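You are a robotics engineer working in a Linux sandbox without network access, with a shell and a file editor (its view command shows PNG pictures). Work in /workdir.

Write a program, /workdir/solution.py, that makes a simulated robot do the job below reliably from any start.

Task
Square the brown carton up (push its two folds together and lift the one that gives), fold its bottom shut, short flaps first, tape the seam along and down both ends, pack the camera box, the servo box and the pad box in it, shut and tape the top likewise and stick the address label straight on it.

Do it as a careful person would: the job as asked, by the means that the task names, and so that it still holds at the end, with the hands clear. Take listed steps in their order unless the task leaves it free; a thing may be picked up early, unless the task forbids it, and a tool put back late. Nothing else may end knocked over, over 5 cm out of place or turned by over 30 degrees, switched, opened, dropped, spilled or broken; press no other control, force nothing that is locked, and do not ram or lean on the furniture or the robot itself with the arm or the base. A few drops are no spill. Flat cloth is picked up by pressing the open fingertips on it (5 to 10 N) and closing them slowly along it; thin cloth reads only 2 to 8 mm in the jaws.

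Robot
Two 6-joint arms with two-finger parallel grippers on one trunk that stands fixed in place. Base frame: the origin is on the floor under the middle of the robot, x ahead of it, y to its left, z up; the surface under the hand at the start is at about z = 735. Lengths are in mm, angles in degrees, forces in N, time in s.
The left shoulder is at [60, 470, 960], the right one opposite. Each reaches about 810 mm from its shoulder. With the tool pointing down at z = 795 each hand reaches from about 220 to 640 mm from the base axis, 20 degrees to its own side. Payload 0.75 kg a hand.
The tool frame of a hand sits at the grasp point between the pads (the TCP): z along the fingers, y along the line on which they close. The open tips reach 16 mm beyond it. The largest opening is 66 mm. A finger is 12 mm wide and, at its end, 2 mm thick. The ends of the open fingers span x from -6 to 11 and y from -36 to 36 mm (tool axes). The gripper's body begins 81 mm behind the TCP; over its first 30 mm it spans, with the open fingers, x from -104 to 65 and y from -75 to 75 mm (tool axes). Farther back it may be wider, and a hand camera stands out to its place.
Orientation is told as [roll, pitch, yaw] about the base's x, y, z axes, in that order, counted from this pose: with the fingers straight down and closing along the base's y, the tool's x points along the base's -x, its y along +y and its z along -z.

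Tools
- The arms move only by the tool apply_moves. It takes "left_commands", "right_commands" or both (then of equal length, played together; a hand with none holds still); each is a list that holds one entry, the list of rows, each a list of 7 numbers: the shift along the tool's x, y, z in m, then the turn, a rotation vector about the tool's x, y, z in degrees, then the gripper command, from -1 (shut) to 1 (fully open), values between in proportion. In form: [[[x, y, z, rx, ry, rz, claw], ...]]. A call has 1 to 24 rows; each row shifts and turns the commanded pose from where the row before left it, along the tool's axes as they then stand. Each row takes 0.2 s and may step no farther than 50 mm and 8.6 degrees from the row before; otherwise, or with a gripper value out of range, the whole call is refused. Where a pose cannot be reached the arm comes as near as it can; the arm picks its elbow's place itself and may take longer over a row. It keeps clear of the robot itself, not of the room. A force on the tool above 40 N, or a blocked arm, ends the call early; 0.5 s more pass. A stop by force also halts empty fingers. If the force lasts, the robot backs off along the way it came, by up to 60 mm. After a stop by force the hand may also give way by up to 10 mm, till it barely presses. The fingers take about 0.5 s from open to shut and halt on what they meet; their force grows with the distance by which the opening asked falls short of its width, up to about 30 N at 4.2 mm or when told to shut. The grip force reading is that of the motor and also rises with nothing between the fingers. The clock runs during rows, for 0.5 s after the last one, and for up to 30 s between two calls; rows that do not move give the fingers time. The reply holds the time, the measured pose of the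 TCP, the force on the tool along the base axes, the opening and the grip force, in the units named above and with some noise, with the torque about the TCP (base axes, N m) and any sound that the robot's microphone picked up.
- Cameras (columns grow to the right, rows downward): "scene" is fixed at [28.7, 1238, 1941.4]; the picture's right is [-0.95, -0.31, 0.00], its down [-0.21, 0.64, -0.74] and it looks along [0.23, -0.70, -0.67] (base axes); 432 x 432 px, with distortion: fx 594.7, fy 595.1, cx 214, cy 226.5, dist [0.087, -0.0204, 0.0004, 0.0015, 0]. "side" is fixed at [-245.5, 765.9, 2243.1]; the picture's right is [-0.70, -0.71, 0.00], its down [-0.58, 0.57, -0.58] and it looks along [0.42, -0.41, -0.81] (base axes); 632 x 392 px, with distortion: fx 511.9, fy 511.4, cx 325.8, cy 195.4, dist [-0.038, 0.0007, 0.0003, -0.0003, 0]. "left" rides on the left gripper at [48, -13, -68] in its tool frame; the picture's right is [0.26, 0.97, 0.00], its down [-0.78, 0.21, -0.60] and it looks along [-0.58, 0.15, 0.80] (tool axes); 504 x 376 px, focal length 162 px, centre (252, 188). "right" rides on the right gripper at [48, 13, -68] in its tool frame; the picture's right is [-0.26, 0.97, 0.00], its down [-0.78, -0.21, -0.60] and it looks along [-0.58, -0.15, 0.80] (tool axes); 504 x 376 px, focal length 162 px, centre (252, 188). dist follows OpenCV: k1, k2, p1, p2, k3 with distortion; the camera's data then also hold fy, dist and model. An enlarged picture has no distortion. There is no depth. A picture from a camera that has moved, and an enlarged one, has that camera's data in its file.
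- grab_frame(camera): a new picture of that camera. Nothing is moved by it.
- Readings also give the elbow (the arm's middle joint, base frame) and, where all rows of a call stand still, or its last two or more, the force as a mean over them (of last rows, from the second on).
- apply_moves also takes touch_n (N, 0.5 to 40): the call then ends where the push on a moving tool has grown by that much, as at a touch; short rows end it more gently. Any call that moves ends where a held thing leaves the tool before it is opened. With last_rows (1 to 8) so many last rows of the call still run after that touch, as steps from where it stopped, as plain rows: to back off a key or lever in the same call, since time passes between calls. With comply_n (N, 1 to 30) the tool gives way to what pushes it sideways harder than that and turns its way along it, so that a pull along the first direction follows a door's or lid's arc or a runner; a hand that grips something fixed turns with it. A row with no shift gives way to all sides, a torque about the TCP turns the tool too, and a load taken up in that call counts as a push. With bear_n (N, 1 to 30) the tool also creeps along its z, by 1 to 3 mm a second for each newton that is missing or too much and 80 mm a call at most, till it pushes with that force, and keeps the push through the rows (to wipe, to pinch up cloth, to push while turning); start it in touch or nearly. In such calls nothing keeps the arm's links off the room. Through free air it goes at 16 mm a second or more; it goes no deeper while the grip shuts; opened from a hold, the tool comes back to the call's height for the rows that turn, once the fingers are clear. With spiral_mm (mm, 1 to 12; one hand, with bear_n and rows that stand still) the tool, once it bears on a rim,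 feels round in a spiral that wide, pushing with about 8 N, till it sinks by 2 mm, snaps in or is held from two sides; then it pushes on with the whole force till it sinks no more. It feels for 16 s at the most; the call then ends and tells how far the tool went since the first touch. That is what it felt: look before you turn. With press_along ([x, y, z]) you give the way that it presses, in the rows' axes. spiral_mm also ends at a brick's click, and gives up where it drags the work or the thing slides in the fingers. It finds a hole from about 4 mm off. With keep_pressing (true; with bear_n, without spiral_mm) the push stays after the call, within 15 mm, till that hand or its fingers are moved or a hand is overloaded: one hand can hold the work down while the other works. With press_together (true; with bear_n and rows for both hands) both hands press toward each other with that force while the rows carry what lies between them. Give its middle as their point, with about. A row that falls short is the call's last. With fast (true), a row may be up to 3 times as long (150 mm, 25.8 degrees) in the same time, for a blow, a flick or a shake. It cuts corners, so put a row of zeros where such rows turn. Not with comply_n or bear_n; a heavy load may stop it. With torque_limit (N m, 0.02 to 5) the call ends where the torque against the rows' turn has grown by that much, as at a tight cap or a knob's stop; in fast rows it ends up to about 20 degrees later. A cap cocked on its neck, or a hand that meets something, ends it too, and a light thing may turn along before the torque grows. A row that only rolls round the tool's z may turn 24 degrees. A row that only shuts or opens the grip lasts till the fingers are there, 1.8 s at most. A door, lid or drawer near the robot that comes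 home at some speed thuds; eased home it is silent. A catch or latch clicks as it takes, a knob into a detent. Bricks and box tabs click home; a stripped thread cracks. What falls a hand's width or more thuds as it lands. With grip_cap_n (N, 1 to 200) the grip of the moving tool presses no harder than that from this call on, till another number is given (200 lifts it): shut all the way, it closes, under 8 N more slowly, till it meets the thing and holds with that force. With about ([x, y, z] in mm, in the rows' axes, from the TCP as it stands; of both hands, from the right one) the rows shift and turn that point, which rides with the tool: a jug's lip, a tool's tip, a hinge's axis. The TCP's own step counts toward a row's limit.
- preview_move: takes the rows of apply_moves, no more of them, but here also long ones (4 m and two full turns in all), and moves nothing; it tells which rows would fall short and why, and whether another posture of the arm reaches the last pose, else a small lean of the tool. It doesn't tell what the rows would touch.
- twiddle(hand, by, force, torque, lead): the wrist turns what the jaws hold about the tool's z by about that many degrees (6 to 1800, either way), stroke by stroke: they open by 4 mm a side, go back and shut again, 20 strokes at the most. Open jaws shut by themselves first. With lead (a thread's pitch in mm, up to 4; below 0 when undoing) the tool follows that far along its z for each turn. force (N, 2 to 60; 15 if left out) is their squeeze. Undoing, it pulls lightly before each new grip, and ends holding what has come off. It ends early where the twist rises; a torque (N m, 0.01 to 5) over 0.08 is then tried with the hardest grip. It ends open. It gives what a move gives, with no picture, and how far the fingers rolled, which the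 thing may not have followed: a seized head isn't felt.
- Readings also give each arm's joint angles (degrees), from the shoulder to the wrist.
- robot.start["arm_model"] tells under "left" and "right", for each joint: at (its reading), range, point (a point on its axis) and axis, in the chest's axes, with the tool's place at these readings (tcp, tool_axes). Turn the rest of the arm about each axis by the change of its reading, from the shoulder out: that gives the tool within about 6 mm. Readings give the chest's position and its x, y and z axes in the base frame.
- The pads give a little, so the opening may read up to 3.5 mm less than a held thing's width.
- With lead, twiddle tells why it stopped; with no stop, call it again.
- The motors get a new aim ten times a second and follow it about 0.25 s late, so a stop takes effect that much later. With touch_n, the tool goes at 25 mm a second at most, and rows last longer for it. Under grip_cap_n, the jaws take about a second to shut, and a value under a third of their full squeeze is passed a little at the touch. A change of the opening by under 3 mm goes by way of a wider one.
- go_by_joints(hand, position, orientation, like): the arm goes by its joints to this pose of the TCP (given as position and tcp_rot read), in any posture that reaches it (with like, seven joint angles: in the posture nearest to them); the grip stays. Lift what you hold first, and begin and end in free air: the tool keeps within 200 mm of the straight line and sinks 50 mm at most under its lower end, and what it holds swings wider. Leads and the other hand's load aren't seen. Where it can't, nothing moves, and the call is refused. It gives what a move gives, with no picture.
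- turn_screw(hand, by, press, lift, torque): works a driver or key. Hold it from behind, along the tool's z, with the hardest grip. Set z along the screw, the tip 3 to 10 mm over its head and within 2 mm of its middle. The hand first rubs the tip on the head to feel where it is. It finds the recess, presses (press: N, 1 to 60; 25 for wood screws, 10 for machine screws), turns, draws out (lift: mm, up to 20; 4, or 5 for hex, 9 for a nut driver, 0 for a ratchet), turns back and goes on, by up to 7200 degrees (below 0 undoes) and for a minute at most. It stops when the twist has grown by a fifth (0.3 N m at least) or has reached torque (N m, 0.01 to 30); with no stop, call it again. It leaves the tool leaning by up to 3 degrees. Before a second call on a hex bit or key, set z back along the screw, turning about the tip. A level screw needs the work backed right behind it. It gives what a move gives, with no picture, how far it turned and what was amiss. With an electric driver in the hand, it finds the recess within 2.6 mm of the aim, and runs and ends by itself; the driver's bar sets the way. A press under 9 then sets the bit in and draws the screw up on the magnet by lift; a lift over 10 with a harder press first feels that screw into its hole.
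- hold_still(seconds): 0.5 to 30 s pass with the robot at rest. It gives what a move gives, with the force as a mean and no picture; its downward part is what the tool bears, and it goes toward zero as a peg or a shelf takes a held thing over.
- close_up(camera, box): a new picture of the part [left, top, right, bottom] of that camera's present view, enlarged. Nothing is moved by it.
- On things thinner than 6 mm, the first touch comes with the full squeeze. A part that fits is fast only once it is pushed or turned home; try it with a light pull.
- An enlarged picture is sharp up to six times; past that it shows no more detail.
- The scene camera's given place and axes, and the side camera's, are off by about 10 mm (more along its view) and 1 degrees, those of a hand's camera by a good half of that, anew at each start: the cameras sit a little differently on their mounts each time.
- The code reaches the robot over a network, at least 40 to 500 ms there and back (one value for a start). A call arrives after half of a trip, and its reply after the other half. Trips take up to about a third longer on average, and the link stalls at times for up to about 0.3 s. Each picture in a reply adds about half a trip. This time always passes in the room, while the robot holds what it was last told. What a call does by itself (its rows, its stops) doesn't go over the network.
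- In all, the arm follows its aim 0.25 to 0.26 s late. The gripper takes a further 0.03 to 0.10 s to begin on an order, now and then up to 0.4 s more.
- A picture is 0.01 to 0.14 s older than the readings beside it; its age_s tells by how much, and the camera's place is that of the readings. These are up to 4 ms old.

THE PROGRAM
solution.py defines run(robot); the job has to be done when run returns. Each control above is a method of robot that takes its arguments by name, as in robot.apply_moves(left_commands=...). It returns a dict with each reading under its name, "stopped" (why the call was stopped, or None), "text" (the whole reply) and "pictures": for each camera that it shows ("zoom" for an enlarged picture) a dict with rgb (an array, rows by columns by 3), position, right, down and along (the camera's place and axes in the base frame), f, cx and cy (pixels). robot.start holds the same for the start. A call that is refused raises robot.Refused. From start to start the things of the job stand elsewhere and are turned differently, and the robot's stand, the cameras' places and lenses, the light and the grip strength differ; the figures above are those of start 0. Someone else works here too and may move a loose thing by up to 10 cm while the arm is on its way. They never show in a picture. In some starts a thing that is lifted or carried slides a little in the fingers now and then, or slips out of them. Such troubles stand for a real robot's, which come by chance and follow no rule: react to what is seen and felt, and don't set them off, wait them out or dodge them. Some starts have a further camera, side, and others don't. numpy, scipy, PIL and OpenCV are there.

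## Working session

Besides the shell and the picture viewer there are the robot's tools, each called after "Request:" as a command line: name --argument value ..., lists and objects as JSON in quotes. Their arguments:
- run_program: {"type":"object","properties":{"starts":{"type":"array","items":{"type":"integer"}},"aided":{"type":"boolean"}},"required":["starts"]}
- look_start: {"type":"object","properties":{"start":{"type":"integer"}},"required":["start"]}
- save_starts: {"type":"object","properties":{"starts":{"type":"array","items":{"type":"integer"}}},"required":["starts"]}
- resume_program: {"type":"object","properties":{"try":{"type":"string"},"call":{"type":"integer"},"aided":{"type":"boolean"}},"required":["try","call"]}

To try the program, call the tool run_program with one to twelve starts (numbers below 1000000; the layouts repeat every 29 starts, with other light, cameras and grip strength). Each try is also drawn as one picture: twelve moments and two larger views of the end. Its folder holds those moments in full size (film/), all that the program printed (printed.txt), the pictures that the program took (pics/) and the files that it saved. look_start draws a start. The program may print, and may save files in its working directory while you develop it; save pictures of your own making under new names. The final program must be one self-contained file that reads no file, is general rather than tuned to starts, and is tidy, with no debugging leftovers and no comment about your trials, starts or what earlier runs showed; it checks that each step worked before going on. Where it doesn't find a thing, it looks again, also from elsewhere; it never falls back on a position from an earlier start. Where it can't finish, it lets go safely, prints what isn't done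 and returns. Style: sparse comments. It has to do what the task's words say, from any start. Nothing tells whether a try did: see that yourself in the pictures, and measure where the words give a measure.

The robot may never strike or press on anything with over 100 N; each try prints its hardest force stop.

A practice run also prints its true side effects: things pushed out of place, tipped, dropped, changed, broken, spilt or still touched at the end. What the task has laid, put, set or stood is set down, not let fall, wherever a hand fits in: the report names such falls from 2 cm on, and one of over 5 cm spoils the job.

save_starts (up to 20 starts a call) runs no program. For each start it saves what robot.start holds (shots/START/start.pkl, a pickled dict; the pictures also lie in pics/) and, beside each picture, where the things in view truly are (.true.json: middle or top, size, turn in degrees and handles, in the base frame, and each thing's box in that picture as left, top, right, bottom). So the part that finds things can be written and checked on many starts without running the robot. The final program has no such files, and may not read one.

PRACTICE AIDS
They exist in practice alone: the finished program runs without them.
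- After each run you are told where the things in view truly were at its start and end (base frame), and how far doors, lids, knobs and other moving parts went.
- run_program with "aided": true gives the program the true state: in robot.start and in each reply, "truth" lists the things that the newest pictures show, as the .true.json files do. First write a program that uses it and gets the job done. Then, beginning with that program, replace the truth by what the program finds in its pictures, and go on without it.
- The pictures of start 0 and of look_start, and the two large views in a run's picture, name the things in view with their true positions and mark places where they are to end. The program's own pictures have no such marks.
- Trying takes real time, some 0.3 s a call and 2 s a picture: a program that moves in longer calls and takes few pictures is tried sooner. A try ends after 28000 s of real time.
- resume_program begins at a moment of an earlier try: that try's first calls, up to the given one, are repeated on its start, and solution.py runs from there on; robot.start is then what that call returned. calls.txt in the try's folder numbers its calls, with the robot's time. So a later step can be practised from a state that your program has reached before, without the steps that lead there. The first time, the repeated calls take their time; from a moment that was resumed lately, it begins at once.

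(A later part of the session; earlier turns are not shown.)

View /tmp/m.png

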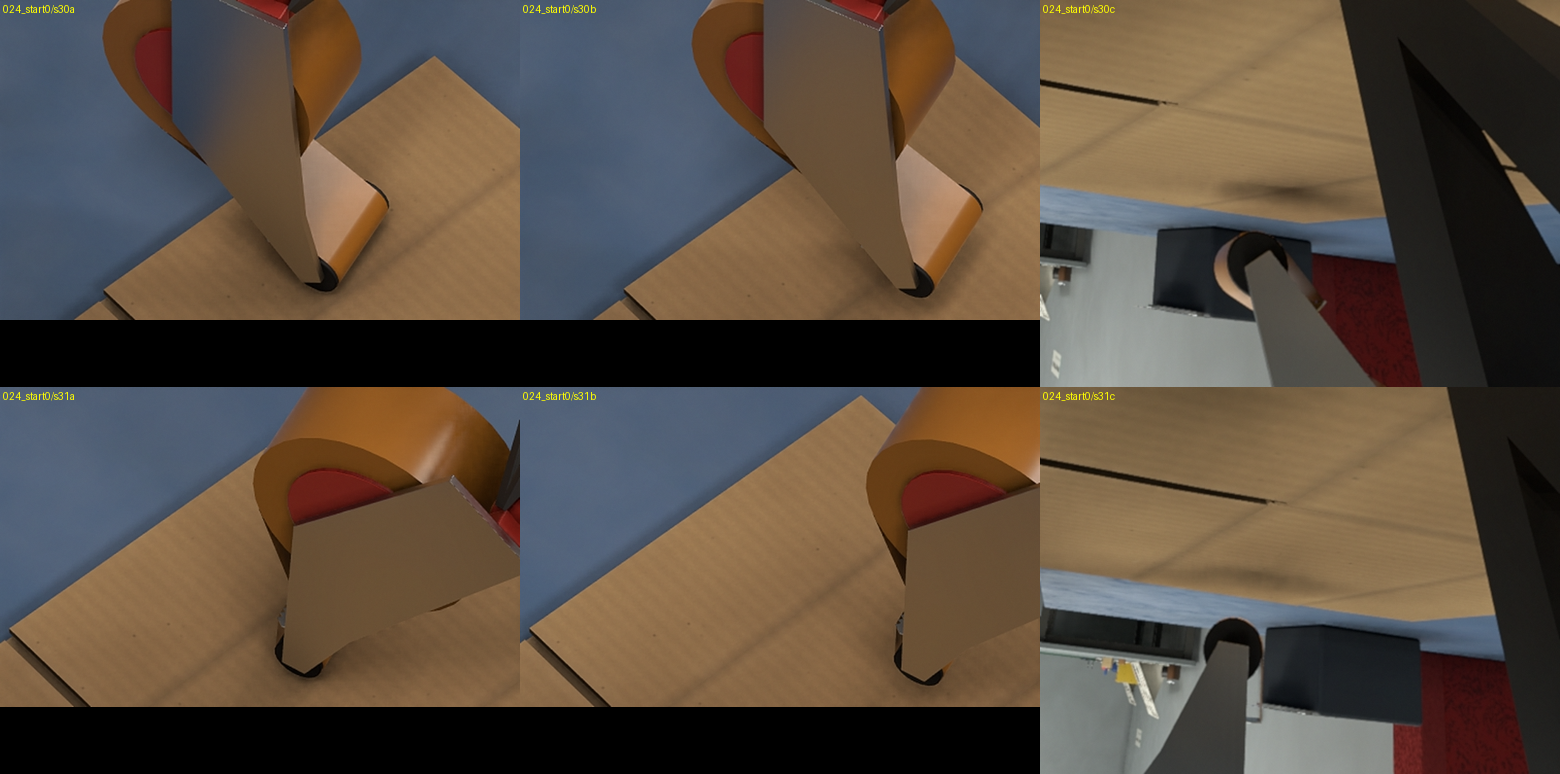

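```bash
cd /workdir; ls; ls dev; ls runs | tail -5; wc -l dev/*.py; cat dev/kin.py dev/bot.py
```

```text
dev
pics
runs
shots
solution.py
start0
an1.py
an2.py
an3.py
an4.py
an5.py
an6.py
bot.py
e1.py
e2.py
e3.py
gun1.py
kin.py
lg.sh
lib0.py
mont.py
ortho.py
vis0.py
020_start0
021_start0
022_start0
023_start0
024_start0
   30 dev/an1.py
   39 dev/an2.py
   11 dev/an3.py
   34 dev/an4.py
   48 dev/an5.py
   34 dev/an6.py
  129 dev/bot.py
   28 dev/e1.py
   28 dev/e2.py
   35 dev/e3.py
   27 dev/gun1.py
   55 dev/kin.py
   55 dev/lib0.py
   16 dev/mont.py
   21 dev/ortho.py
   73 dev/vis0.py
  663 total
import time, pickle
import numpy as np
import cv2
from PIL import Image
from scipy.spatial.transform import Rotation as Rot
np.set_printoptions(precision=1, suppress=True, linewidth=200)
R0 = np.diag([-1.0, 1.0, -1.0])
EX, EY, EZ = np.eye(3)
def A(*a): return np.array(a, float)
def unit(v): return np.asarray(v, float) / np.linalg.norm(v)
def rpy(r, p, y): return Rot.from_euler('xyz', [r, p, y], degrees=True).as_matrix() @ R0
def to_rpy(R): return Rot.from_matrix(R @ R0).as_euler('xyz', degrees=True)
def rv(v): return cv2.Rodrigues(np.radians(np.asarray(v, float)))[0]
def vr(R): return np.degrees(Rot.from_matrix(R).as_rotvec())
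def rx(a): return rv([a, 0, 0])
def ry(a): return rv([0, a, 0])
def rz(a): return rv([0, 0, a])
SIDE = {'left': 1.0, 'right': -1.0}
UPPER, FORE, HAND = np.hypot(59.55, 300), 300.0, 200.0
BEND = np.degrees(np.arctan2(59.55, 300))
QLO, QHI = A(-175, -104, 2, -175, -105, -175), A(175, 70, 178, 175, 126, 175)
TOOL = np.array([[0, 0, 1.0], [0, 1, 0], [-1, 0, 0]])
def shoulder(h): return A(60, 470 * SIDE[h], 960)
def chain(h, q):
    m = -SIDE[h]
    S = shoulder(h)
    R1 = rz(m * q[0]); R2 = R1 @ ry(q[1])
    E = S + R2 @ A(59.55, 0, 300)
    R3 = R2 @ ry(q[2] - 90)
    W = E + R3 @ A(FORE, 0, 0)
    R4 = R3 @ rx(m * q[3]); R5 = R4 @ ry(q[4]); R6 = R5 @ rx(m * q[5])
    axes = np.array([m * EZ, R1[:, 1], R1[:, 1], m * R3[:, 0], R4[:, 1], m * R5[:, 0]])
    return W + HAND * R6[:, 0], R6 @ TOOL, axes, np.array([S, S, E, W, W, W])
def fk(h, q): return chain(h, q)[:2]
def ik(h, p, R, near=None):
    m = -SIDE[h]
    w = p - HAND * R[:, 2] - shoulder(h)
    r, d = np.hypot(w[0], w[1]), np.linalg.norm(w)
    yaw = np.degrees(np.arctan2(w[1], w[0]))
    c = (UPPER ** 2 + d * d - FORE ** 2) / (2 * UPPER * d)
    up = np.degrees(np.arctan2(r, w[2]) - np.arccos(np.clip(c, -1, 1)))
    e = UPPER * A(np.sin(np.radians(up)), np.cos(np.radians(up)))
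    q2 = up - BEND
    q3 = np.degrees(np.arctan2(r - e[0], w[2] - e[1])) - q2
    M = (rz(yaw) @ ry(q2 + q3 - 90)).T @ R @ TOOL.T
    b = np.degrees(np.arccos(np.clip(M[0, 0], -1, 1)))
    a = np.degrees(np.arctan2(M[1, 0], -M[2, 0])); g = np.degrees(np.arctan2(M[0, 1], M[0, 2]))
    wrap = lambda x: (x + 180) % 360 - 180
    sols = [A(m * yaw, q2, q3, m * a, b, m * g), A(m * yaw, q2, q3, m * wrap(a + 180), -b, m * wrap(g + 180))]
    if near is None: return sols[0]
    for s in sols: s[3:] = near[3:] + wrap(s[3:] - near[3:])
    return min(sols, key=lambda s: np.abs(s - near).sum())
def margin(q): return min((q - QLO).min(), (QHI - q).min())
def log(*a):
    with open('log.txt', 'a') as f: print(*a, file=f)

TABLE = 735.0
def aim(z, x=None, y=None):
    z = unit(z)
    if y is None: y = unit(np.cross(z, x))
    x = unit(np.cross(y, z))
    return np.c_[x, np.cross(z, x), z]
def levers(h, q):
    p, R, ax, pt = chain(h, q)
    G = np.zeros(6)
    for c, n in ((pt[2], 2), (pt[3], 3), (p - 100 * R[:, 2] - 10 * R[:, 0], 6)):
        G[:n] += (ax[:n] * np.cross(c - pt[:n], -EZ)).sum(1) / 1000
    return G
def droop(h, q):
    G = levers(h, q)
    return G * A(0, 1.05, .5, 5, 3, 0) + A(.04, .2, .1, 0, -.08, .1), A(.22, .5 + .65 * abs(G[1]), .5, .22, .32, .3)
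class Stop(Exception): pass
class Arm:
    def __init__(s, h, q):
        s.h, s.off, s.mount = h, np.zeros(6), np.zeros(6)
        s.q = q.copy(); s.cmd = fk(h, q); s.way = np.zeros(6); s.trim = np.zeros(6); s.grip = 1.0
    def true(s, q): return fk(s.h, q + s.off)
    @property
    def goal(s): return s.true(s.q)
    def solve(s, p, R, near=None):
        near = s.q if near is None else near
        q = ik(s.h, p, R, near + s.off) - s.off
        if margin(q) < 1.5 or np.linalg.norm(s.true(q)[0] - p) > 1:
            raise Stop(f'{s.h} hand cannot reach {p} {to_rpy(R)} {q}')
        return q
    def row(s, q, grip):
        d = q - s.q
        s.way = np.clip(s.way + d / .15, -1, 1); s.trim *= np.exp(-np.abs(d) / 10); s.q = q; s.grip = grip
        sag, rub = droop(s.h, q)
        p, R = fk(s.h, np.clip(q - sag + rub * s.way + s.trim, QLO + .3, QHI - .3))
        p0, Ra = s.cmd
        d, w = Ra.T @ (p - p0), vr(Ra.T @ R)
        d *= min(1, 49.5 / max(np.linalg.norm(d), 1e-9)); w *= min(1, 8.55 / max(np.linalg.norm(w), 1e-9))
        s.cmd = (p0 + Ra @ d, Ra @ rv(w))
        return [*map(float, d / 1000), *map(float, w), float(grip)]
def claw(mm): return float(np.clip(mm / 33 - 1, -1, 1))
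class Bot:
    def __init__(s, robot):
        s.r, s.last = robot, robot.start
        s.arm = {h: Arm(h, s.joints(h)) for h in SIDE}
    def joints(s, h): return np.delete(np.array(s.last[h + '_joint angles'], float), 2)
    def read(s, h): return np.array(s.last[h + '_position'], float), rpy(*s.last[h + '_tcp_rot'])
    def fine(s, h): return ik(h, *s.read(h), s.joints(h))
    def pose(s, h): return s.arm[h].true(s.fine(h))
    def force(s, h): return np.array(s.last[h + '_force'], float)
    def opening(s, h): return s.last[h + '_opening']
    def jump(s, h, p, R, like=None):
        a = s.arm[h]
        q = a.solve(p, R, ik(h, p, R) if like is None else like)
        a.way = np.sign(q - s.joints(h)); a.trim[:] = 0; a.q = q
        sag, rub = droop(h, q)
        a.cmd = fk(h, q - sag + rub * a.way)
        s.last = s.r.go_by_joints(hand=h, position=a.cmd[0].tolist(), orientation=to_rpy(a.cmd[1]).tolist(), like=np.insert(q, 2, 0).tolist())
        s.note('jump', [h])
    def note(s, tag, hands):
        for h in hands:
            p, R = s.pose(h); g = s.arm[h].goal
            log('%.0f' % s.last['time_s'], tag, h[0], g[0], 'err', p - g[0], vr(R @ g[1].T), 'F', s.force(h), 'op', s.opening(h), (s.last['stopped'] or '')[:90], 'REACH' if 'reach' in s.last['text'] else '')
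    def play(s, tracks, **kw):
        n = max(map(len, tracks.values()))
        Q = {}
        for h, t in tracks.items():
            a = s.arm[h]; q = a.q; Q[h] = []
            for p, R, g in t + t[-1:] * (n - len(t)):
                q = a.solve(p, R, q); Q[h].append((q, g))
        for i in range(0, n, 24):
            rows = {h + '_commands': [[s.arm[h].row(*e) for e in Q[h][i:i + 24]]] for h in Q}
            s.last = s.r.apply_moves(**rows, **kw)
            s.note('move', Q)
            if s.last['stopped']:
                for h in Q:
                    a = s.arm[h]; a.q = s.fine(h); a.cmd = s.read(h); a.trim[:] = 0
                return False
        return True
    def go(s, *legs, speed=150, **kw):
        # each leg: {hand: (position, orientation[, opening])}
        hands = {h for leg in legs for h in leg}
        now = {h: (*s.arm[h].goal, s.arm[h].grip) for h in hands}
        tracks = {h: [] for h in hands}
        for leg in legs:
            to = dict(now)
            for h, t in leg.items():
                to[h] = (np.asarray(t[0], float), now[h][1] if t[1] is None else t[1], claw(t[2]) if len(t) > 2 else now[h][2])
            w = {h: vr(now[h][1].T @ to[h][1]) for h in hands}
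            n = int(max(max(np.linalg.norm(to[h][0] - now[h][0]) / (speed * .2), np.linalg.norm(w[h]) / min(7, speed / 12)) for h in hands)) + 1
            for h in hands:
                for t in np.arange(1, n + 1) / n:
                    tracks[h].append((now[h][0] + t * (to[h][0] - now[h][0]), now[h][1] @ rv(t * w[h]), to[h][2]))
            now = to
        return s.play(tracks, **kw)
    def settle(s, *hands, tol=1.5, tries=3):
        for _ in range(tries):
            hands = [h for h in hands if np.linalg.norm(s.pose(h)[0] - s.arm[h].goal[0]) > tol or np.linalg.norm(vr(s.pose(h)[1].T @ s.arm[h].goal[1])) > tol * .7]
            if not hands: return
            rows = {}
            for h in hands:
                a = s.arm[h]; e = a.q - s.fine(h)
                big = np.abs(e) > .1
                a.trim += .8 * e * big
                a.way = np.where(big & (e * a.way < 0), a.way + .6 * (np.sign(e) - a.way), a.way)
                rows[h + '_commands'] = [[a.row(a.q, a.grip)]]
            s.last = s.r.apply_moves(**rows); s.note('settle', hands)
    def jaws(s, rows=3, **mm):
        kw = {k: mm.pop(k) for k in list(mm) if k not in SIDE}
        for h in mm: s.arm[h].grip = claw(mm[h])
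        s.last = s.r.apply_moves(**{h + '_commands': [[[0, 0, 0, 0, 0, 0, s.arm[h].grip]] * rows] for h in mm}, **kw)
        s.note('jaws', mm)
    def snap(s, cam, name, P=None, half=200):
        if P is None: r = s.r.grab_frame(camera=cam); p = r['pictures'][cam]
        else:
            p = s.r.start['pictures'].get(cam) if cam not in SIDE else None
            if p is None: p = s.r.grab_frame(camera=cam)['pictures'][cam]
            d = np.array(P) - p['position']; z = d @ p['along']
            u, v = p['cx'] + p['f'] * (d @ p['right']) / z, p['cy'] + p['f'] * (d @ p['down']) / z
            k = half * p['f'] / z
            H, W = p['rgb'].shape[:2]
            r = s.r.close_up(camera=cam, box=[int(max(0, u - k)), int(max(0, v - k * H / W)), int(min(W, u + k)), int(min(H, v + k * H / W))]); p = r['pictures']['zoom']
        Image.fromarray(p['rgb']).save(name + '.png')
        if 'truth' in r:
            T = {t['name'].replace('brown carton ', ''): t for t in r['truth']}
            s.T = {**getattr(s, 'T', {}), **T}
            c = T.get('brown carton')
            log('   truth', name, (c['centre'], c['yaw'], c['tilt']) if c else '', {''.join(w[0] for w in k.split()) if 'bottom' not in k and 'top' not in k else k[0] + k.split()[1][0].upper(): t['now'] for k, t in T.items() if 'now' in t and 'punch' not in k})
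        return p
```

```bash
cd /workdir; cat dev/e2.py; echo -----------; cat dev/e3.py; cat dev/lg.sh; cat dev/mont.py; ls start0 start0/pics; nproc; free -g
```

```text
L, Rr = 'left', 'right'
sin = lambda a: np.sin(np.radians(a)); cos = lambda a: np.cos(np.radians(a))
def run(robot):
    b = Bot(robot)
    b.arm[L].off = A(.88,.56+.5,-.39,-3.02,.74,-.27); b.arm[Rr].off = A(-.58,0,.33,2.47,-1.09,4.35)
    c = A(361,96,TABLE); yaw=-94.4
    bias={L:-5.9,Rr:0}; lt,rt=43,30
    e = rz(yaw) @ EX; f = np.cross(EZ, e); F0 = c - 110*e; K = c + 110*e; V = c+80*EZ
    RL = aim(e*sin(lt) - EZ*cos(lt), x=-f); RR = aim(-e*sin(rt) - EZ*cos(rt), x=e)
    TL, TR = A(0,2,16), A(-6,0,16)
    left = lambda P: (P - RL @ TL + bias[L]*EZ, RL, 0)
    right = lambda P: (P - RR @ TR + bias[Rr]*EZ, RR, 0)
    arc = lambda th, r=150: K + 3.5*EZ + r*(cos(th)*e+sin(th)*EZ)
    b.jump(Rr, *right(arc(2,170)+40*EZ)[:2]); b.jump(L, *left(F0-15*e+40*EZ)[:2])
    b.go({Rr:right(arc(2,170)), L:left(F0-15*e+1*EZ)}, speed=40)
    b.go({Rr:right(arc(2,138)), L:left(F0+6*e+1*EZ)}, speed=25)
    b.go(*[{Rr:right(arc(t,138))} for t in (6,10,15,20)], speed=30)
    b.go(*[{Rr:right(arc(t,138)+3*(sin(t)*e-cos(t)*EZ)),L:left(F0+1*EZ)} for t in range(25,91,5)], speed=80)
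    b.go({L:left(F0-70*e+20*EZ)},{L:left(F0-130*e+250*EZ)})
    b.snap('side','s0',V,300)
    for k,(t0,t1) in enumerate(((90,110),(110,125),(125,140),(140,155),(155,120),(120,90))):
        b.go(*[{Rr:right(arc(t,138))} for t in np.linspace(t0,t1,5)[1:]],speed=60)
        b.snap('side','s1_%d'%k,V,300)
    p,R=b.arm[Rr].goal
    b.go({Rr:(p+60*EZ,R)},speed=60)
    b.snap('side','s2',V,300)
    robot.hold_still(seconds=8)
    b.snap('side','s3',V,300)
-----------
L, Rr = 'left', 'right'
sin = lambda a: np.sin(np.radians(a)); cos = lambda a: np.cos(np.radians(a))
def run(robot):
    b = Bot(robot)
    b.arm[L].off = A(.88,.56+.5,-.39,-3.02,.74,-.27); b.arm[Rr].off = A(-.58,0,.33,2.47,-1.09,4.35)
    G=A(433,-275,764); Rg=rz(-5); g=A(-35,-15.5,0); Rt=ry(-20)@R0
    grip=G+Rg@g; RR=Rg@Rt
    b.jump(Rr,grip+120*EZ,RR); b.go({Rr:(grip+40*EZ,RR,45)},{Rr:(grip,RR,45)},speed=80)
    b.jaws(right=0,rows=4)
    b.go({Rr:(grip+100*EZ,RR)},speed=80)
    n=rz(105)@EX; d=np.cross(EZ,n)
    H=dict(R=Rt.T,p=-Rt.T@g)   # gun in tool frame
    def gun(P,lean):
        x=-EZ*cos(lean)-d*sin(lean); Rw=np.c_[x,np.cross(-n,x),-n]; R=Rw@H['R'].T
        return (P-Rw@A(142,-49,0)-R@H['p'],R)
    def measure(name,P,half=120):
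        b.snap('side',name,P,half); t=b.T['red tape gun']; p,R=b.pose(Rr)
        v=R.T@(A(*t['handles'][0])-t['centre']); x=unit(-v*A(1,0,1)); H['R']=np.c_[x,EY,np.cross(x,EY)]; H['p']=R.T@(A(*t['centre'])-p)
        log('inhand',vr(Rt@H['R']),H['p'],v,t['tilt'])
    P=A(470,-40,747+12)
    p,R=gun(P+80*EZ,0)
    b.go({Rr:(A(400,-250,1000),RR)},{Rr:(p,R)},speed=120)
    measure('s2b',P+120*EZ,250)
    RL=aim(A(0,-.5,-1),x=EY)
    b.jump(L,A(270,170,830),RL); b.go({L:(A(270,170,752),RL,66)},speed=60)
    def said(): log('SAID',[l for l in b.last['text'].split('\n') if not l.startswith(('left','right','time','chest'))])
    for k,lean in enumerate((0,40,-36)):
        Q=P+k*50*d
        b.go({Rr:gun(Q+25*EZ,lean)},speed=80)
        b.go({Rr:gun(Q-6*EZ,lean)},speed=30); said()
        b.go({Rr:gun(Q+45*d-6*EZ,lean)},speed=30); said()
        measure('s3%da'%k,Q+20*EZ)
        b.go({Rr:gun(Q+80*d+30*EZ,lean)},speed=30); said()
        measure('s3%db'%k,Q+20*EZ)
        b.snap(L,'s3%dc'%k,Q+30*d,120)
#!/bin/bash
sed "s/'[lbfr][TB]': -*0.0,* *//g; s/  */ /g; s/\[ /[/g; s/\.0\([],]\)/\1/g; s/'//g" "$@"
import sys, glob, os
from PIL import Image, ImageDraw
def mont(files, out='/tmp/m.png', cols=3, w=None):
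    ims=[Image.open(f).convert('RGB') for f in files]
    if w: ims=[i.resize((w,int(i.height*w/i.width)),Image.LANCZOS) for i in ims]
    W=max(i.width for i in ims)
    rows=[ims[k:k+cols] for k in range(0,len(ims),cols)]
    Hs=[max(i.height for i in r) for r in rows]
    M=Image.new('RGB',(W*min(cols,len(ims)),sum(Hs)))
    for k,i in enumerate(ims):
        x,y=(k%cols)*W,sum(Hs[:k//cols])
        M.paste(i,(x,y)); ImageDraw.Draw(M).text((x+3,y+3),'/'.join(files[k].split('/')[-2:]).replace('.png','')[-28:],fill=(255,255,0))
    M.save(out)
if __name__=='__main__':
    a=sys.argv[1:]
    mont(a[2:],cols=int(a[0]),w=int(a[1]) or None)
start0:
pics

start0/pics:
000_left.json
000_left.png
000_right.json
000_right.png
000_scene.json
000_scene.png
000_side.json
000_side.png
2
               total        used        free      shared  buff/cache   available
Mem:               3           0           3           0           0           3
Swap:              0           0           0
```

View /workdir/start0/pics/000_side.png

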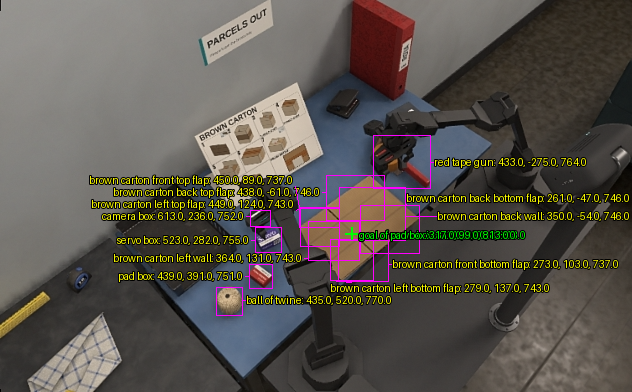

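View /workdir/start0/pics/000_scene.png

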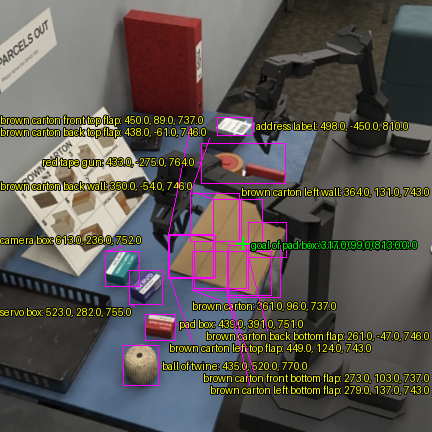

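```bash
cd /workdir; ls runs/024_start0 runs/024_start0/pics; cat runs/024_start0/log.txt | tail -40; ls pics shots shots/0 shots/0/pics; cat shots/0/pics/000_side.true.json | head -150
```

```text
runs/024_start0:
calls.txt
film
film.png
log.txt
pics
printed.txt
s2b.png
s30a.png
s30b.png
s30c.png
s31a.png
s31b.png
s31c.png
solution.py

runs/024_start0/pics:
000_left.json
000_left.png
000_right.json
000_right.png
000_scene.json
000_scene.png
000_side.json
000_side.png
008_zoom.json
008_zoom.png
015_zoom.json
015_zoom.png
018_zoom.json
018_zoom.png
019_left.json
019_left.png
020_zoom.json
020_zoom.png
025_zoom.json
025_zoom.png
028_zoom.json
028_zoom.png
029_left.json
029_left.png
030_zoom.json
030_zoom.png
2 jump r [ 396.8 -287.4  884. ] err [1.1 0.1 0.6] [-0.1 -0.1 -0. ] F [ 4.   2.9 -0.2] op 66.1  
5 move r [ 396.8 -287.4  764. ] err [-0.6 -3.6 -1.2] [-0.3  0.4 -0.5] F [ 0.4 -0.1  2.3] op 45.0  
6 jaws r [ 396.8 -287.4  764. ] err [ 0.2 -2.9 -1.7] [-0.2  0.  -0.2] F [-1.9 -0.4  5.5] op 21.9  
9 move r [ 396.8 -287.4  864. ] err [-2.4 -3.1 -4.4] [-0.6  0.9  0. ] F [ 0.2 -0.2 -6.6] op 21.8  
14 move r [ 502.4  -31.3 1016. ] err [ 0.2  0.  -9.2] [-1.3  0.6  0.2] F [-6.9 -3.3 -4.4] op 21.8  
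   truth s2b ([361.0, 96.0, 737.0], -94.0, 0) {'bT': 0.0, 'fT': 0.0, 'bw': 178.0, 'lT': 0.0, 'lw': 2.0, 'lB': 0.0, 'bB': 0.0}
inhand [ 0.  13.3  0. ] [-30.9  16.2  18.8] [ 77.6 -17.1 -51. ] 102
17 jump l [270. 170. 830.] err [0.1 0.4 0.6] [0.2 0.1 0.1] F [ 0.8 -0.3  2.5] op 65.9  
19 move l [270. 170. 752.] err [ 1.3 -4.2  4.7] [-0.7 -0.4 -0.6] F [-5.1  4.9 13.4] op 65.7  
20 move r [501.4 -30.3 962.1] err [-0.8 -0.9 -8.7] [-0.7  0.9  0.1] F [-7.4 -5.9 -3.8] op 21.8  
22 move r [501.4 -30.3 931.1] err [-0.5  2.5  5.9] [ 0.8  0.9 -0.9] F [2.3 0.7 8.1] op 21.8  
SAID []
25 move r [457.9 -42.  931.1] err [0.4 1.7 7. ] [ 0.5 -0.1 -0.7] F [6.5 3.3 2.1] op 21.8  
SAID []
   truth s30a ([365.0, 92.0, 737.0], -95.0, 0) {'lB': 0.3, 'fB': 0.0, 'lw': 2.0, 'lT': 0.0, 'fT': 0.0, 'bT': 0.5, 'bB': 0.0, 'bw': 178.0}
inhand [ 0.  12.1  0. ] [-33.2  15.2  17.1] [ 78.9 -16.9 -49.4] 89
28 move r [424.6 -48.9 968.2] err [-0.  -1.  -9.9] [-1.   0.3  0.3] F [ 7.3  3.7 -5.3] op 21.8  
SAID []
   truth s30b ([366.0, 91.0, 737.0], -95.0, 0) {'lB': 0.3, 'fB': 0.0, 'lw': 2.0, 'lT': 0.0, 'fT': 0.0, 'bB': 0.0, 'bT': 0.5, 'bw': 178.0}
inhand [ 0.  11.7  0. ] [-33.3  14.3  16.9] [ 79.1 -15.9 -48.8] 89
   truth s30c ([366.0, 91.0, 737.0], -95.0, 0) {'lB': 0.3, 'fB': 0.0, 'lw': 2.0, 'lT': 0.0, 'fT': 0.0, 'bB': 0.0, 'bT': 0.5, 'bw': 178.0}
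31 move r [335.3 -72.8 943.6] err [-0.5 -1.9 -7. ] [-0.9  1.1 -0. ] F [ 4.8  2.4 -5.9] op 21.8  
33 move r [335.3 -72.8 912.6] err [-0.8  0.7  3.9] [ 0.5 -1.1  0.3] F [0.5 0.3 4.3] op 21.8  
SAID []
36 move r [291.8 -84.5 912.6] err [1.1 0.8 3.9] [ 0.3 -1.2  0.4] F [ 3.9  2.9 -1.4] op 21.8  
SAID []
   truth s31a ([366.0, 91.0, 737.0], -95.0, 0) {'lB': 0.3, 'fB': 0.0, 'lw': 2.0, 'bB': 0.0, 'lT': 0.0, 'bw': 178.0, 'fT': 0.0, 'bT': 0.5}
inhand [ 0.  11.8  0. ] [-33.   16.2  17.8] [ 80.2 -16.7 -49.7] 90
39 move r [256.7 -94.8 947.6] err [-2.4 -2.  -6.4] [-0.9  1.  -0.1] F [ 2.9  3.4 -6.5] op 21.8  
SAID []
   truth s31b ([366.0, 91.0, 737.0], -95.0, 0) {'lB': 0.3, 'fB': 0.0, 'lw': 2.0, 'lT': 0.0, 'fT': 0.0, 'bB': 0.0, 'bw': 178.0, 'bT': 0.5}
inhand [ 0.  11.7  0. ] [-32.7  16.8  17.3] [ 79.6 -17.5 -49.3] 89
   truth s31c ([366.0, 91.0, 737.0], -95.0, 0) {'lB': 0.3, 'fB': 0.0, 'lw': 2.0, 'lT': 0.0, 'fT': 0.0, 'bB': 0.0, 'bw': 178.0, 'bT': 0.5}
pics:

shots:
0
1
2
3
4
5
6
7
8
9

shots/0:
pics
start.pkl

shots/0/pics:
000_left.json
000_left.png
000_left.true.json
000_right.json
000_right.png
000_right.true.json
000_scene.json
000_scene.png
000_scene.true.json
000_side.json
000_side.png
000_side.true.json
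{"time_s": 0.0, "things": [{"name": "brown carton", "centre": [361.0, 96.0, 737.0], "size": [220.0, 101.0, 4.0], "yaw": -94.0, "tilt": 0, "foot_top_z": [735.0, 738.0]}, {"name": "camera box", "centre": [613.0, 236.0, 752.0], "size": [90.0, 52.0, 34.0], "yaw": 89.0, "tilt": 0, "foot_top_z": [735.0, 769.0], "box": [250, 210, 270, 226]}, {"name": "brown carton inside", "top": [317.0, 99.0, 813.0], "size": [208.0, 138.0], "yaw": -94.0}, {"name": "servo box", "centre": [523.0, 282.0, 755.0], "size": [75.0, 45.0, 40.0], "yaw": -104.0, "tilt": 0, "foot_top_z": [735.0, 775.0], "box": [255, 227, 281, 252]}, {"name": "pad box", "centre": [439.0, 391.0, 751.0], "size": [65.0, 42.0, 32.0], "yaw": 6.0, "tilt": 0, "foot_top_z": [735.0, 767.0], "box": [249, 264, 272, 288]}, {"name": "address label", "centre": [498.0, -450.0, 810.0], "size": [76.0, 100.0, 0.0], "yaw": -100.0, "tilt": 0, "foot_top_z": [809.0, 811.0]}, {"name": "ball of twine", "centre": [435.0, 520.0, 770.0], "size": [73.0, 73.0, 70.0], "yaw": -90.0, "tilt": 0, "foot_top_z": [735.0, 805.0], "box": [216, 287, 242, 315]}, {"name": "brown carton back bottom flap", "centre": [261.0, -47.0, 746.0], "handles": [[229.0, -80.0, 746.0]], "moves": "turns", "axis": [-0.08, -1.0, 0.0], "pivot": [299.0, -50.0, 746.0], "now": 0.0, "shut_open": [90.0, 0.0], "box": [360, 205, 419, 253]}, {"name": "brown carton back wall", "centre": [350.0, -54.0, 746.0], "moves": "turns", "axis": [-1.0, 0.08, 0.0], "pivot": [341.0, -163.0, 744.0], "now": 178.0, "shut_open": [90.0, 0.0], "box": [339, 187, 405, 240]}, {"name": "brown carton left wall", "centre": [364.0, 131.0, 743.0], "moves": "turns", "axis": [-1.0, 0.08, 0.0], "pivot": [358.0, 56.0, 744.0], "now": 2.0, "shut_open": [90.0, 0.0], "box": [308, 221, 359, 260]}, {"name": "brown carton left top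 flap", "centre": [449.0, 124.0, 743.0], "handles": [[479.0, 122.0, 743.0]], "moves": "turns", "axis": [0.08, 1.0, -0.03], "pivot": [411.0, 127.0, 743.0], "now": 0.0, "shut_open": [90.0, 0.0], "box": [300, 208, 339, 246]}, {"name": "brown carton back top flap", "centre": [438.0, -61.0, 746.0], "handles": [[468.0, -63.0, 746.0]], "moves": "turns", "axis": [0.08, 1.0, 0.0], "pivot": [400.0, -58.0, 746.0], "now": 0.0, "shut_open": [90.0, 0.0], "box": [326, 175, 384, 220]}, {"name": "brown carton front bottom flap", "centre": [273.0, 103.0, 737.0], "handles": [[246.0, 141.0, 737.0]], "moves": "turns", "axis": [0.08, 1.0, 0.0], "pivot": [311.0, 100.0, 737.0], "now": 0.0, "shut_open": [90.0, 0.0], "box": [338, 240, 388, 281]}, {"name": "brown carton left bottom flap", "centre": [279.0, 137.0, 743.0], "handles": [[248.0, 116.0, 744.0]], "moves": "turns", "axis": [-0.08, -1.0, 0.03], "pivot": [318.0, 134.0, 743.0], "now": 0.0, "shut_open": [90.0, 0.0], "box": [330, 239, 373, 280]}, {"name": "brown carton front top flap", "centre": [450.0, 89.0, 737.0], "handles": [[480.0, 86.0, 737.0]], "moves": "turns", "axis": [-0.08, -1.0, 0.0], "pivot": [412.0, 92.0, 737.0], "now": 0.0, "shut_open": [90.0, 0.0], "box": [299, 207, 339, 227]}, {"name": "red tape gun", "centre": [433.0, -275.0, 764.0], "size": [307.0, 125.0, 58.0], "yaw": -5.0, "tilt": 0, "foot_top_z": [735.0, 793.0], "handles": [[338.0, -284.0, 764.0]], "box": [373, 135, 430, 188]}]}
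```

```bash
cd /workdir; d=runs/024_start0; python3 dev/mont.py 3 620 $d/s2b.png $d/s30a.png $d/s30b.png $d/s30c.png $d/s31a.png $d/s31c.png; ls runs; cat $d/printed.txt; cat $d/calls.txt | head -40
```

```text
002_start0
003_start0
004_start0
005_start0
006_start0
007_start0
007_start4
007_start5
008_start0
009_start0
010_start0
011_start4
012_start0
013_start0
014_start0
015_start0
016_start0
017_start0
018_start0
019_start0
020_start0
021_start0
022_start0
023_start0
024_start0
Traceback (most recent call last):
  File "solution.py", line 213, in run
    b.go({Rr:gun(Q+25*EZ,lean)},speed=80)
    ~~~~^^^^^^^^^^^^^^^^^^^^^^^^^^^^^^^^^
  File "solution.py", line 150, in go
    return s.play(tracks, **kw)
           ~~~~~~^^^^^^^^^^^^^^
  File "solution.py", line 125, in play
    q = a.solve(p, R, q); Q[h].append((q, g))
  File "solution.py", line 84, in solve
    raise Stop(f'{s.h} hand cannot reach {p} {to_rpy(R)} {q}')
<run_path>.Stop: right hand cannot reach [499.5 -29.5 909.8] [ -54.1   43.5 -118.5] [ 28.9  75.5  10.9  62.5  98.5 126.2]
1 2.3 s go_by_joints
2 4.8 s apply_moves
3 6.5 s apply_moves
4 8.7 s apply_moves
5 13.8 s apply_moves
6 14.0 s close_up
7 16.6 s go_by_joints
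8 18.8 s apply_moves
9 20.3 s apply_moves
10 22.4 s apply_moves
11 24.7 s apply_moves
12 24.9 s close_up
13 27.9 s apply_moves
14 28.0 s close_up
15 28.6 s grab_frame
16 28.9 s close_up
17 31.3 s apply_moves
18 33.2 s apply_moves
19 35.5 s apply_moves
20 35.8 s close_up
21 38.6 s apply_moves
22 38.8 s close_up
23 39.4 s grab_frame
24 39.6 s close_up
```

View /tmp/m.png

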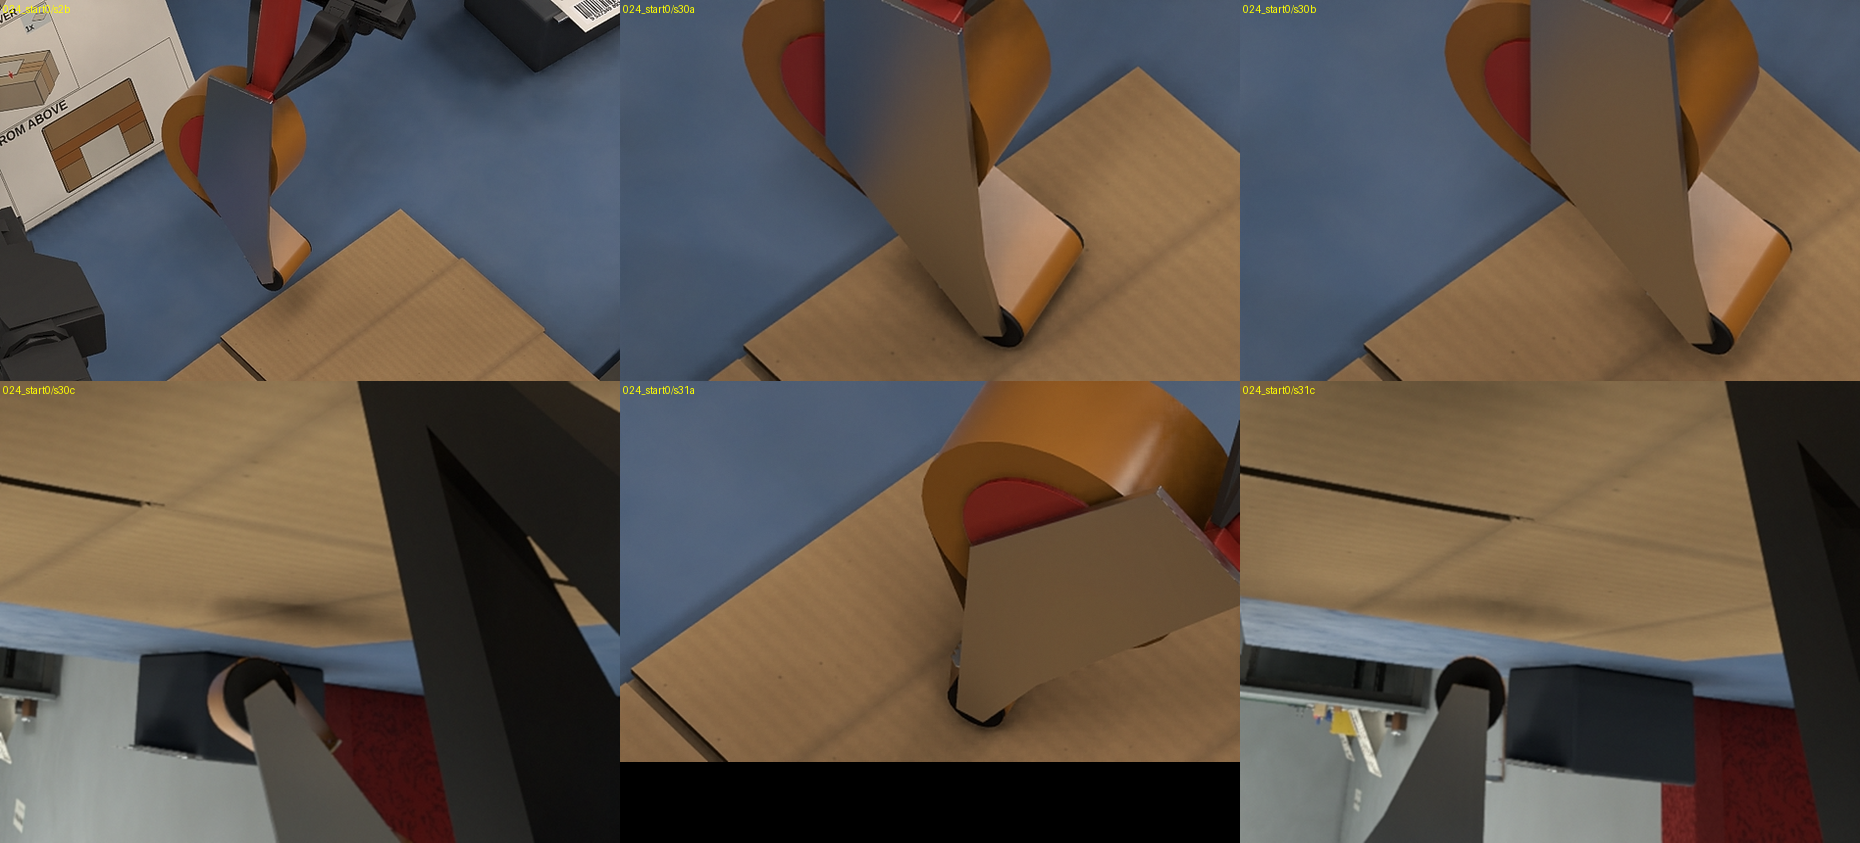

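```bash
cd /workdir; for r in 002 003 004 005 008 009 010; do echo $r; ls runs/${r}_start0 | tr '\n' ' '; echo; done; ls /tmp/*.png
```

```text
002
calls.txt carton_scene.png film film.png gun_scene.png gun_side.png pics printed.txt sheet_right.png sheet_scene.png sheet_side.png solution.py 
003
calls.txt film film.png pics printed.txt r1.png r1z.png r2.png r2z.png r3.png r3z.png r4.png r4z.png s1.png s2.png s3.png s4.png solution.py 
004
calls.txt film film.png log.txt pics printed.txt r1.png r2.png r3.png r4.png r5.png r6.png solution.py 
005
calls.txt film film.png log.txt pics printed.txt solution.py 
008
calls.txt film film.png g1.png g2.png g3.png g4.png log.txt pics printed.txt s0.png s1.png s2.png s3.png s4.png s5.png s6.png s7.png s8.png solution.py 
009
calls.txt film film.png log.txt pics printed.txt s1.png s2.png s3.png s4.png s5.png s7.png s8.png solution.py 
010
calls.txt film film.png log.txt pics printed.txt s0.png s1.png s2.png s3.png s4.png s5.png s6.png s7.png s8.png solution.py t0.png t1.png t2.png t3.png 
/tmp/a.png
/tmp/b.png
/tmp/m.png
/tmp/m1.png
```

```bash
cd /workdir; d=runs/002_start0; python3 dev/mont.py 2 900 $d/sheet_side.png $d/gun_side.png runs/003_start0/r1z.png runs/003_start0/r2z.png
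```

```text
(no output)
```

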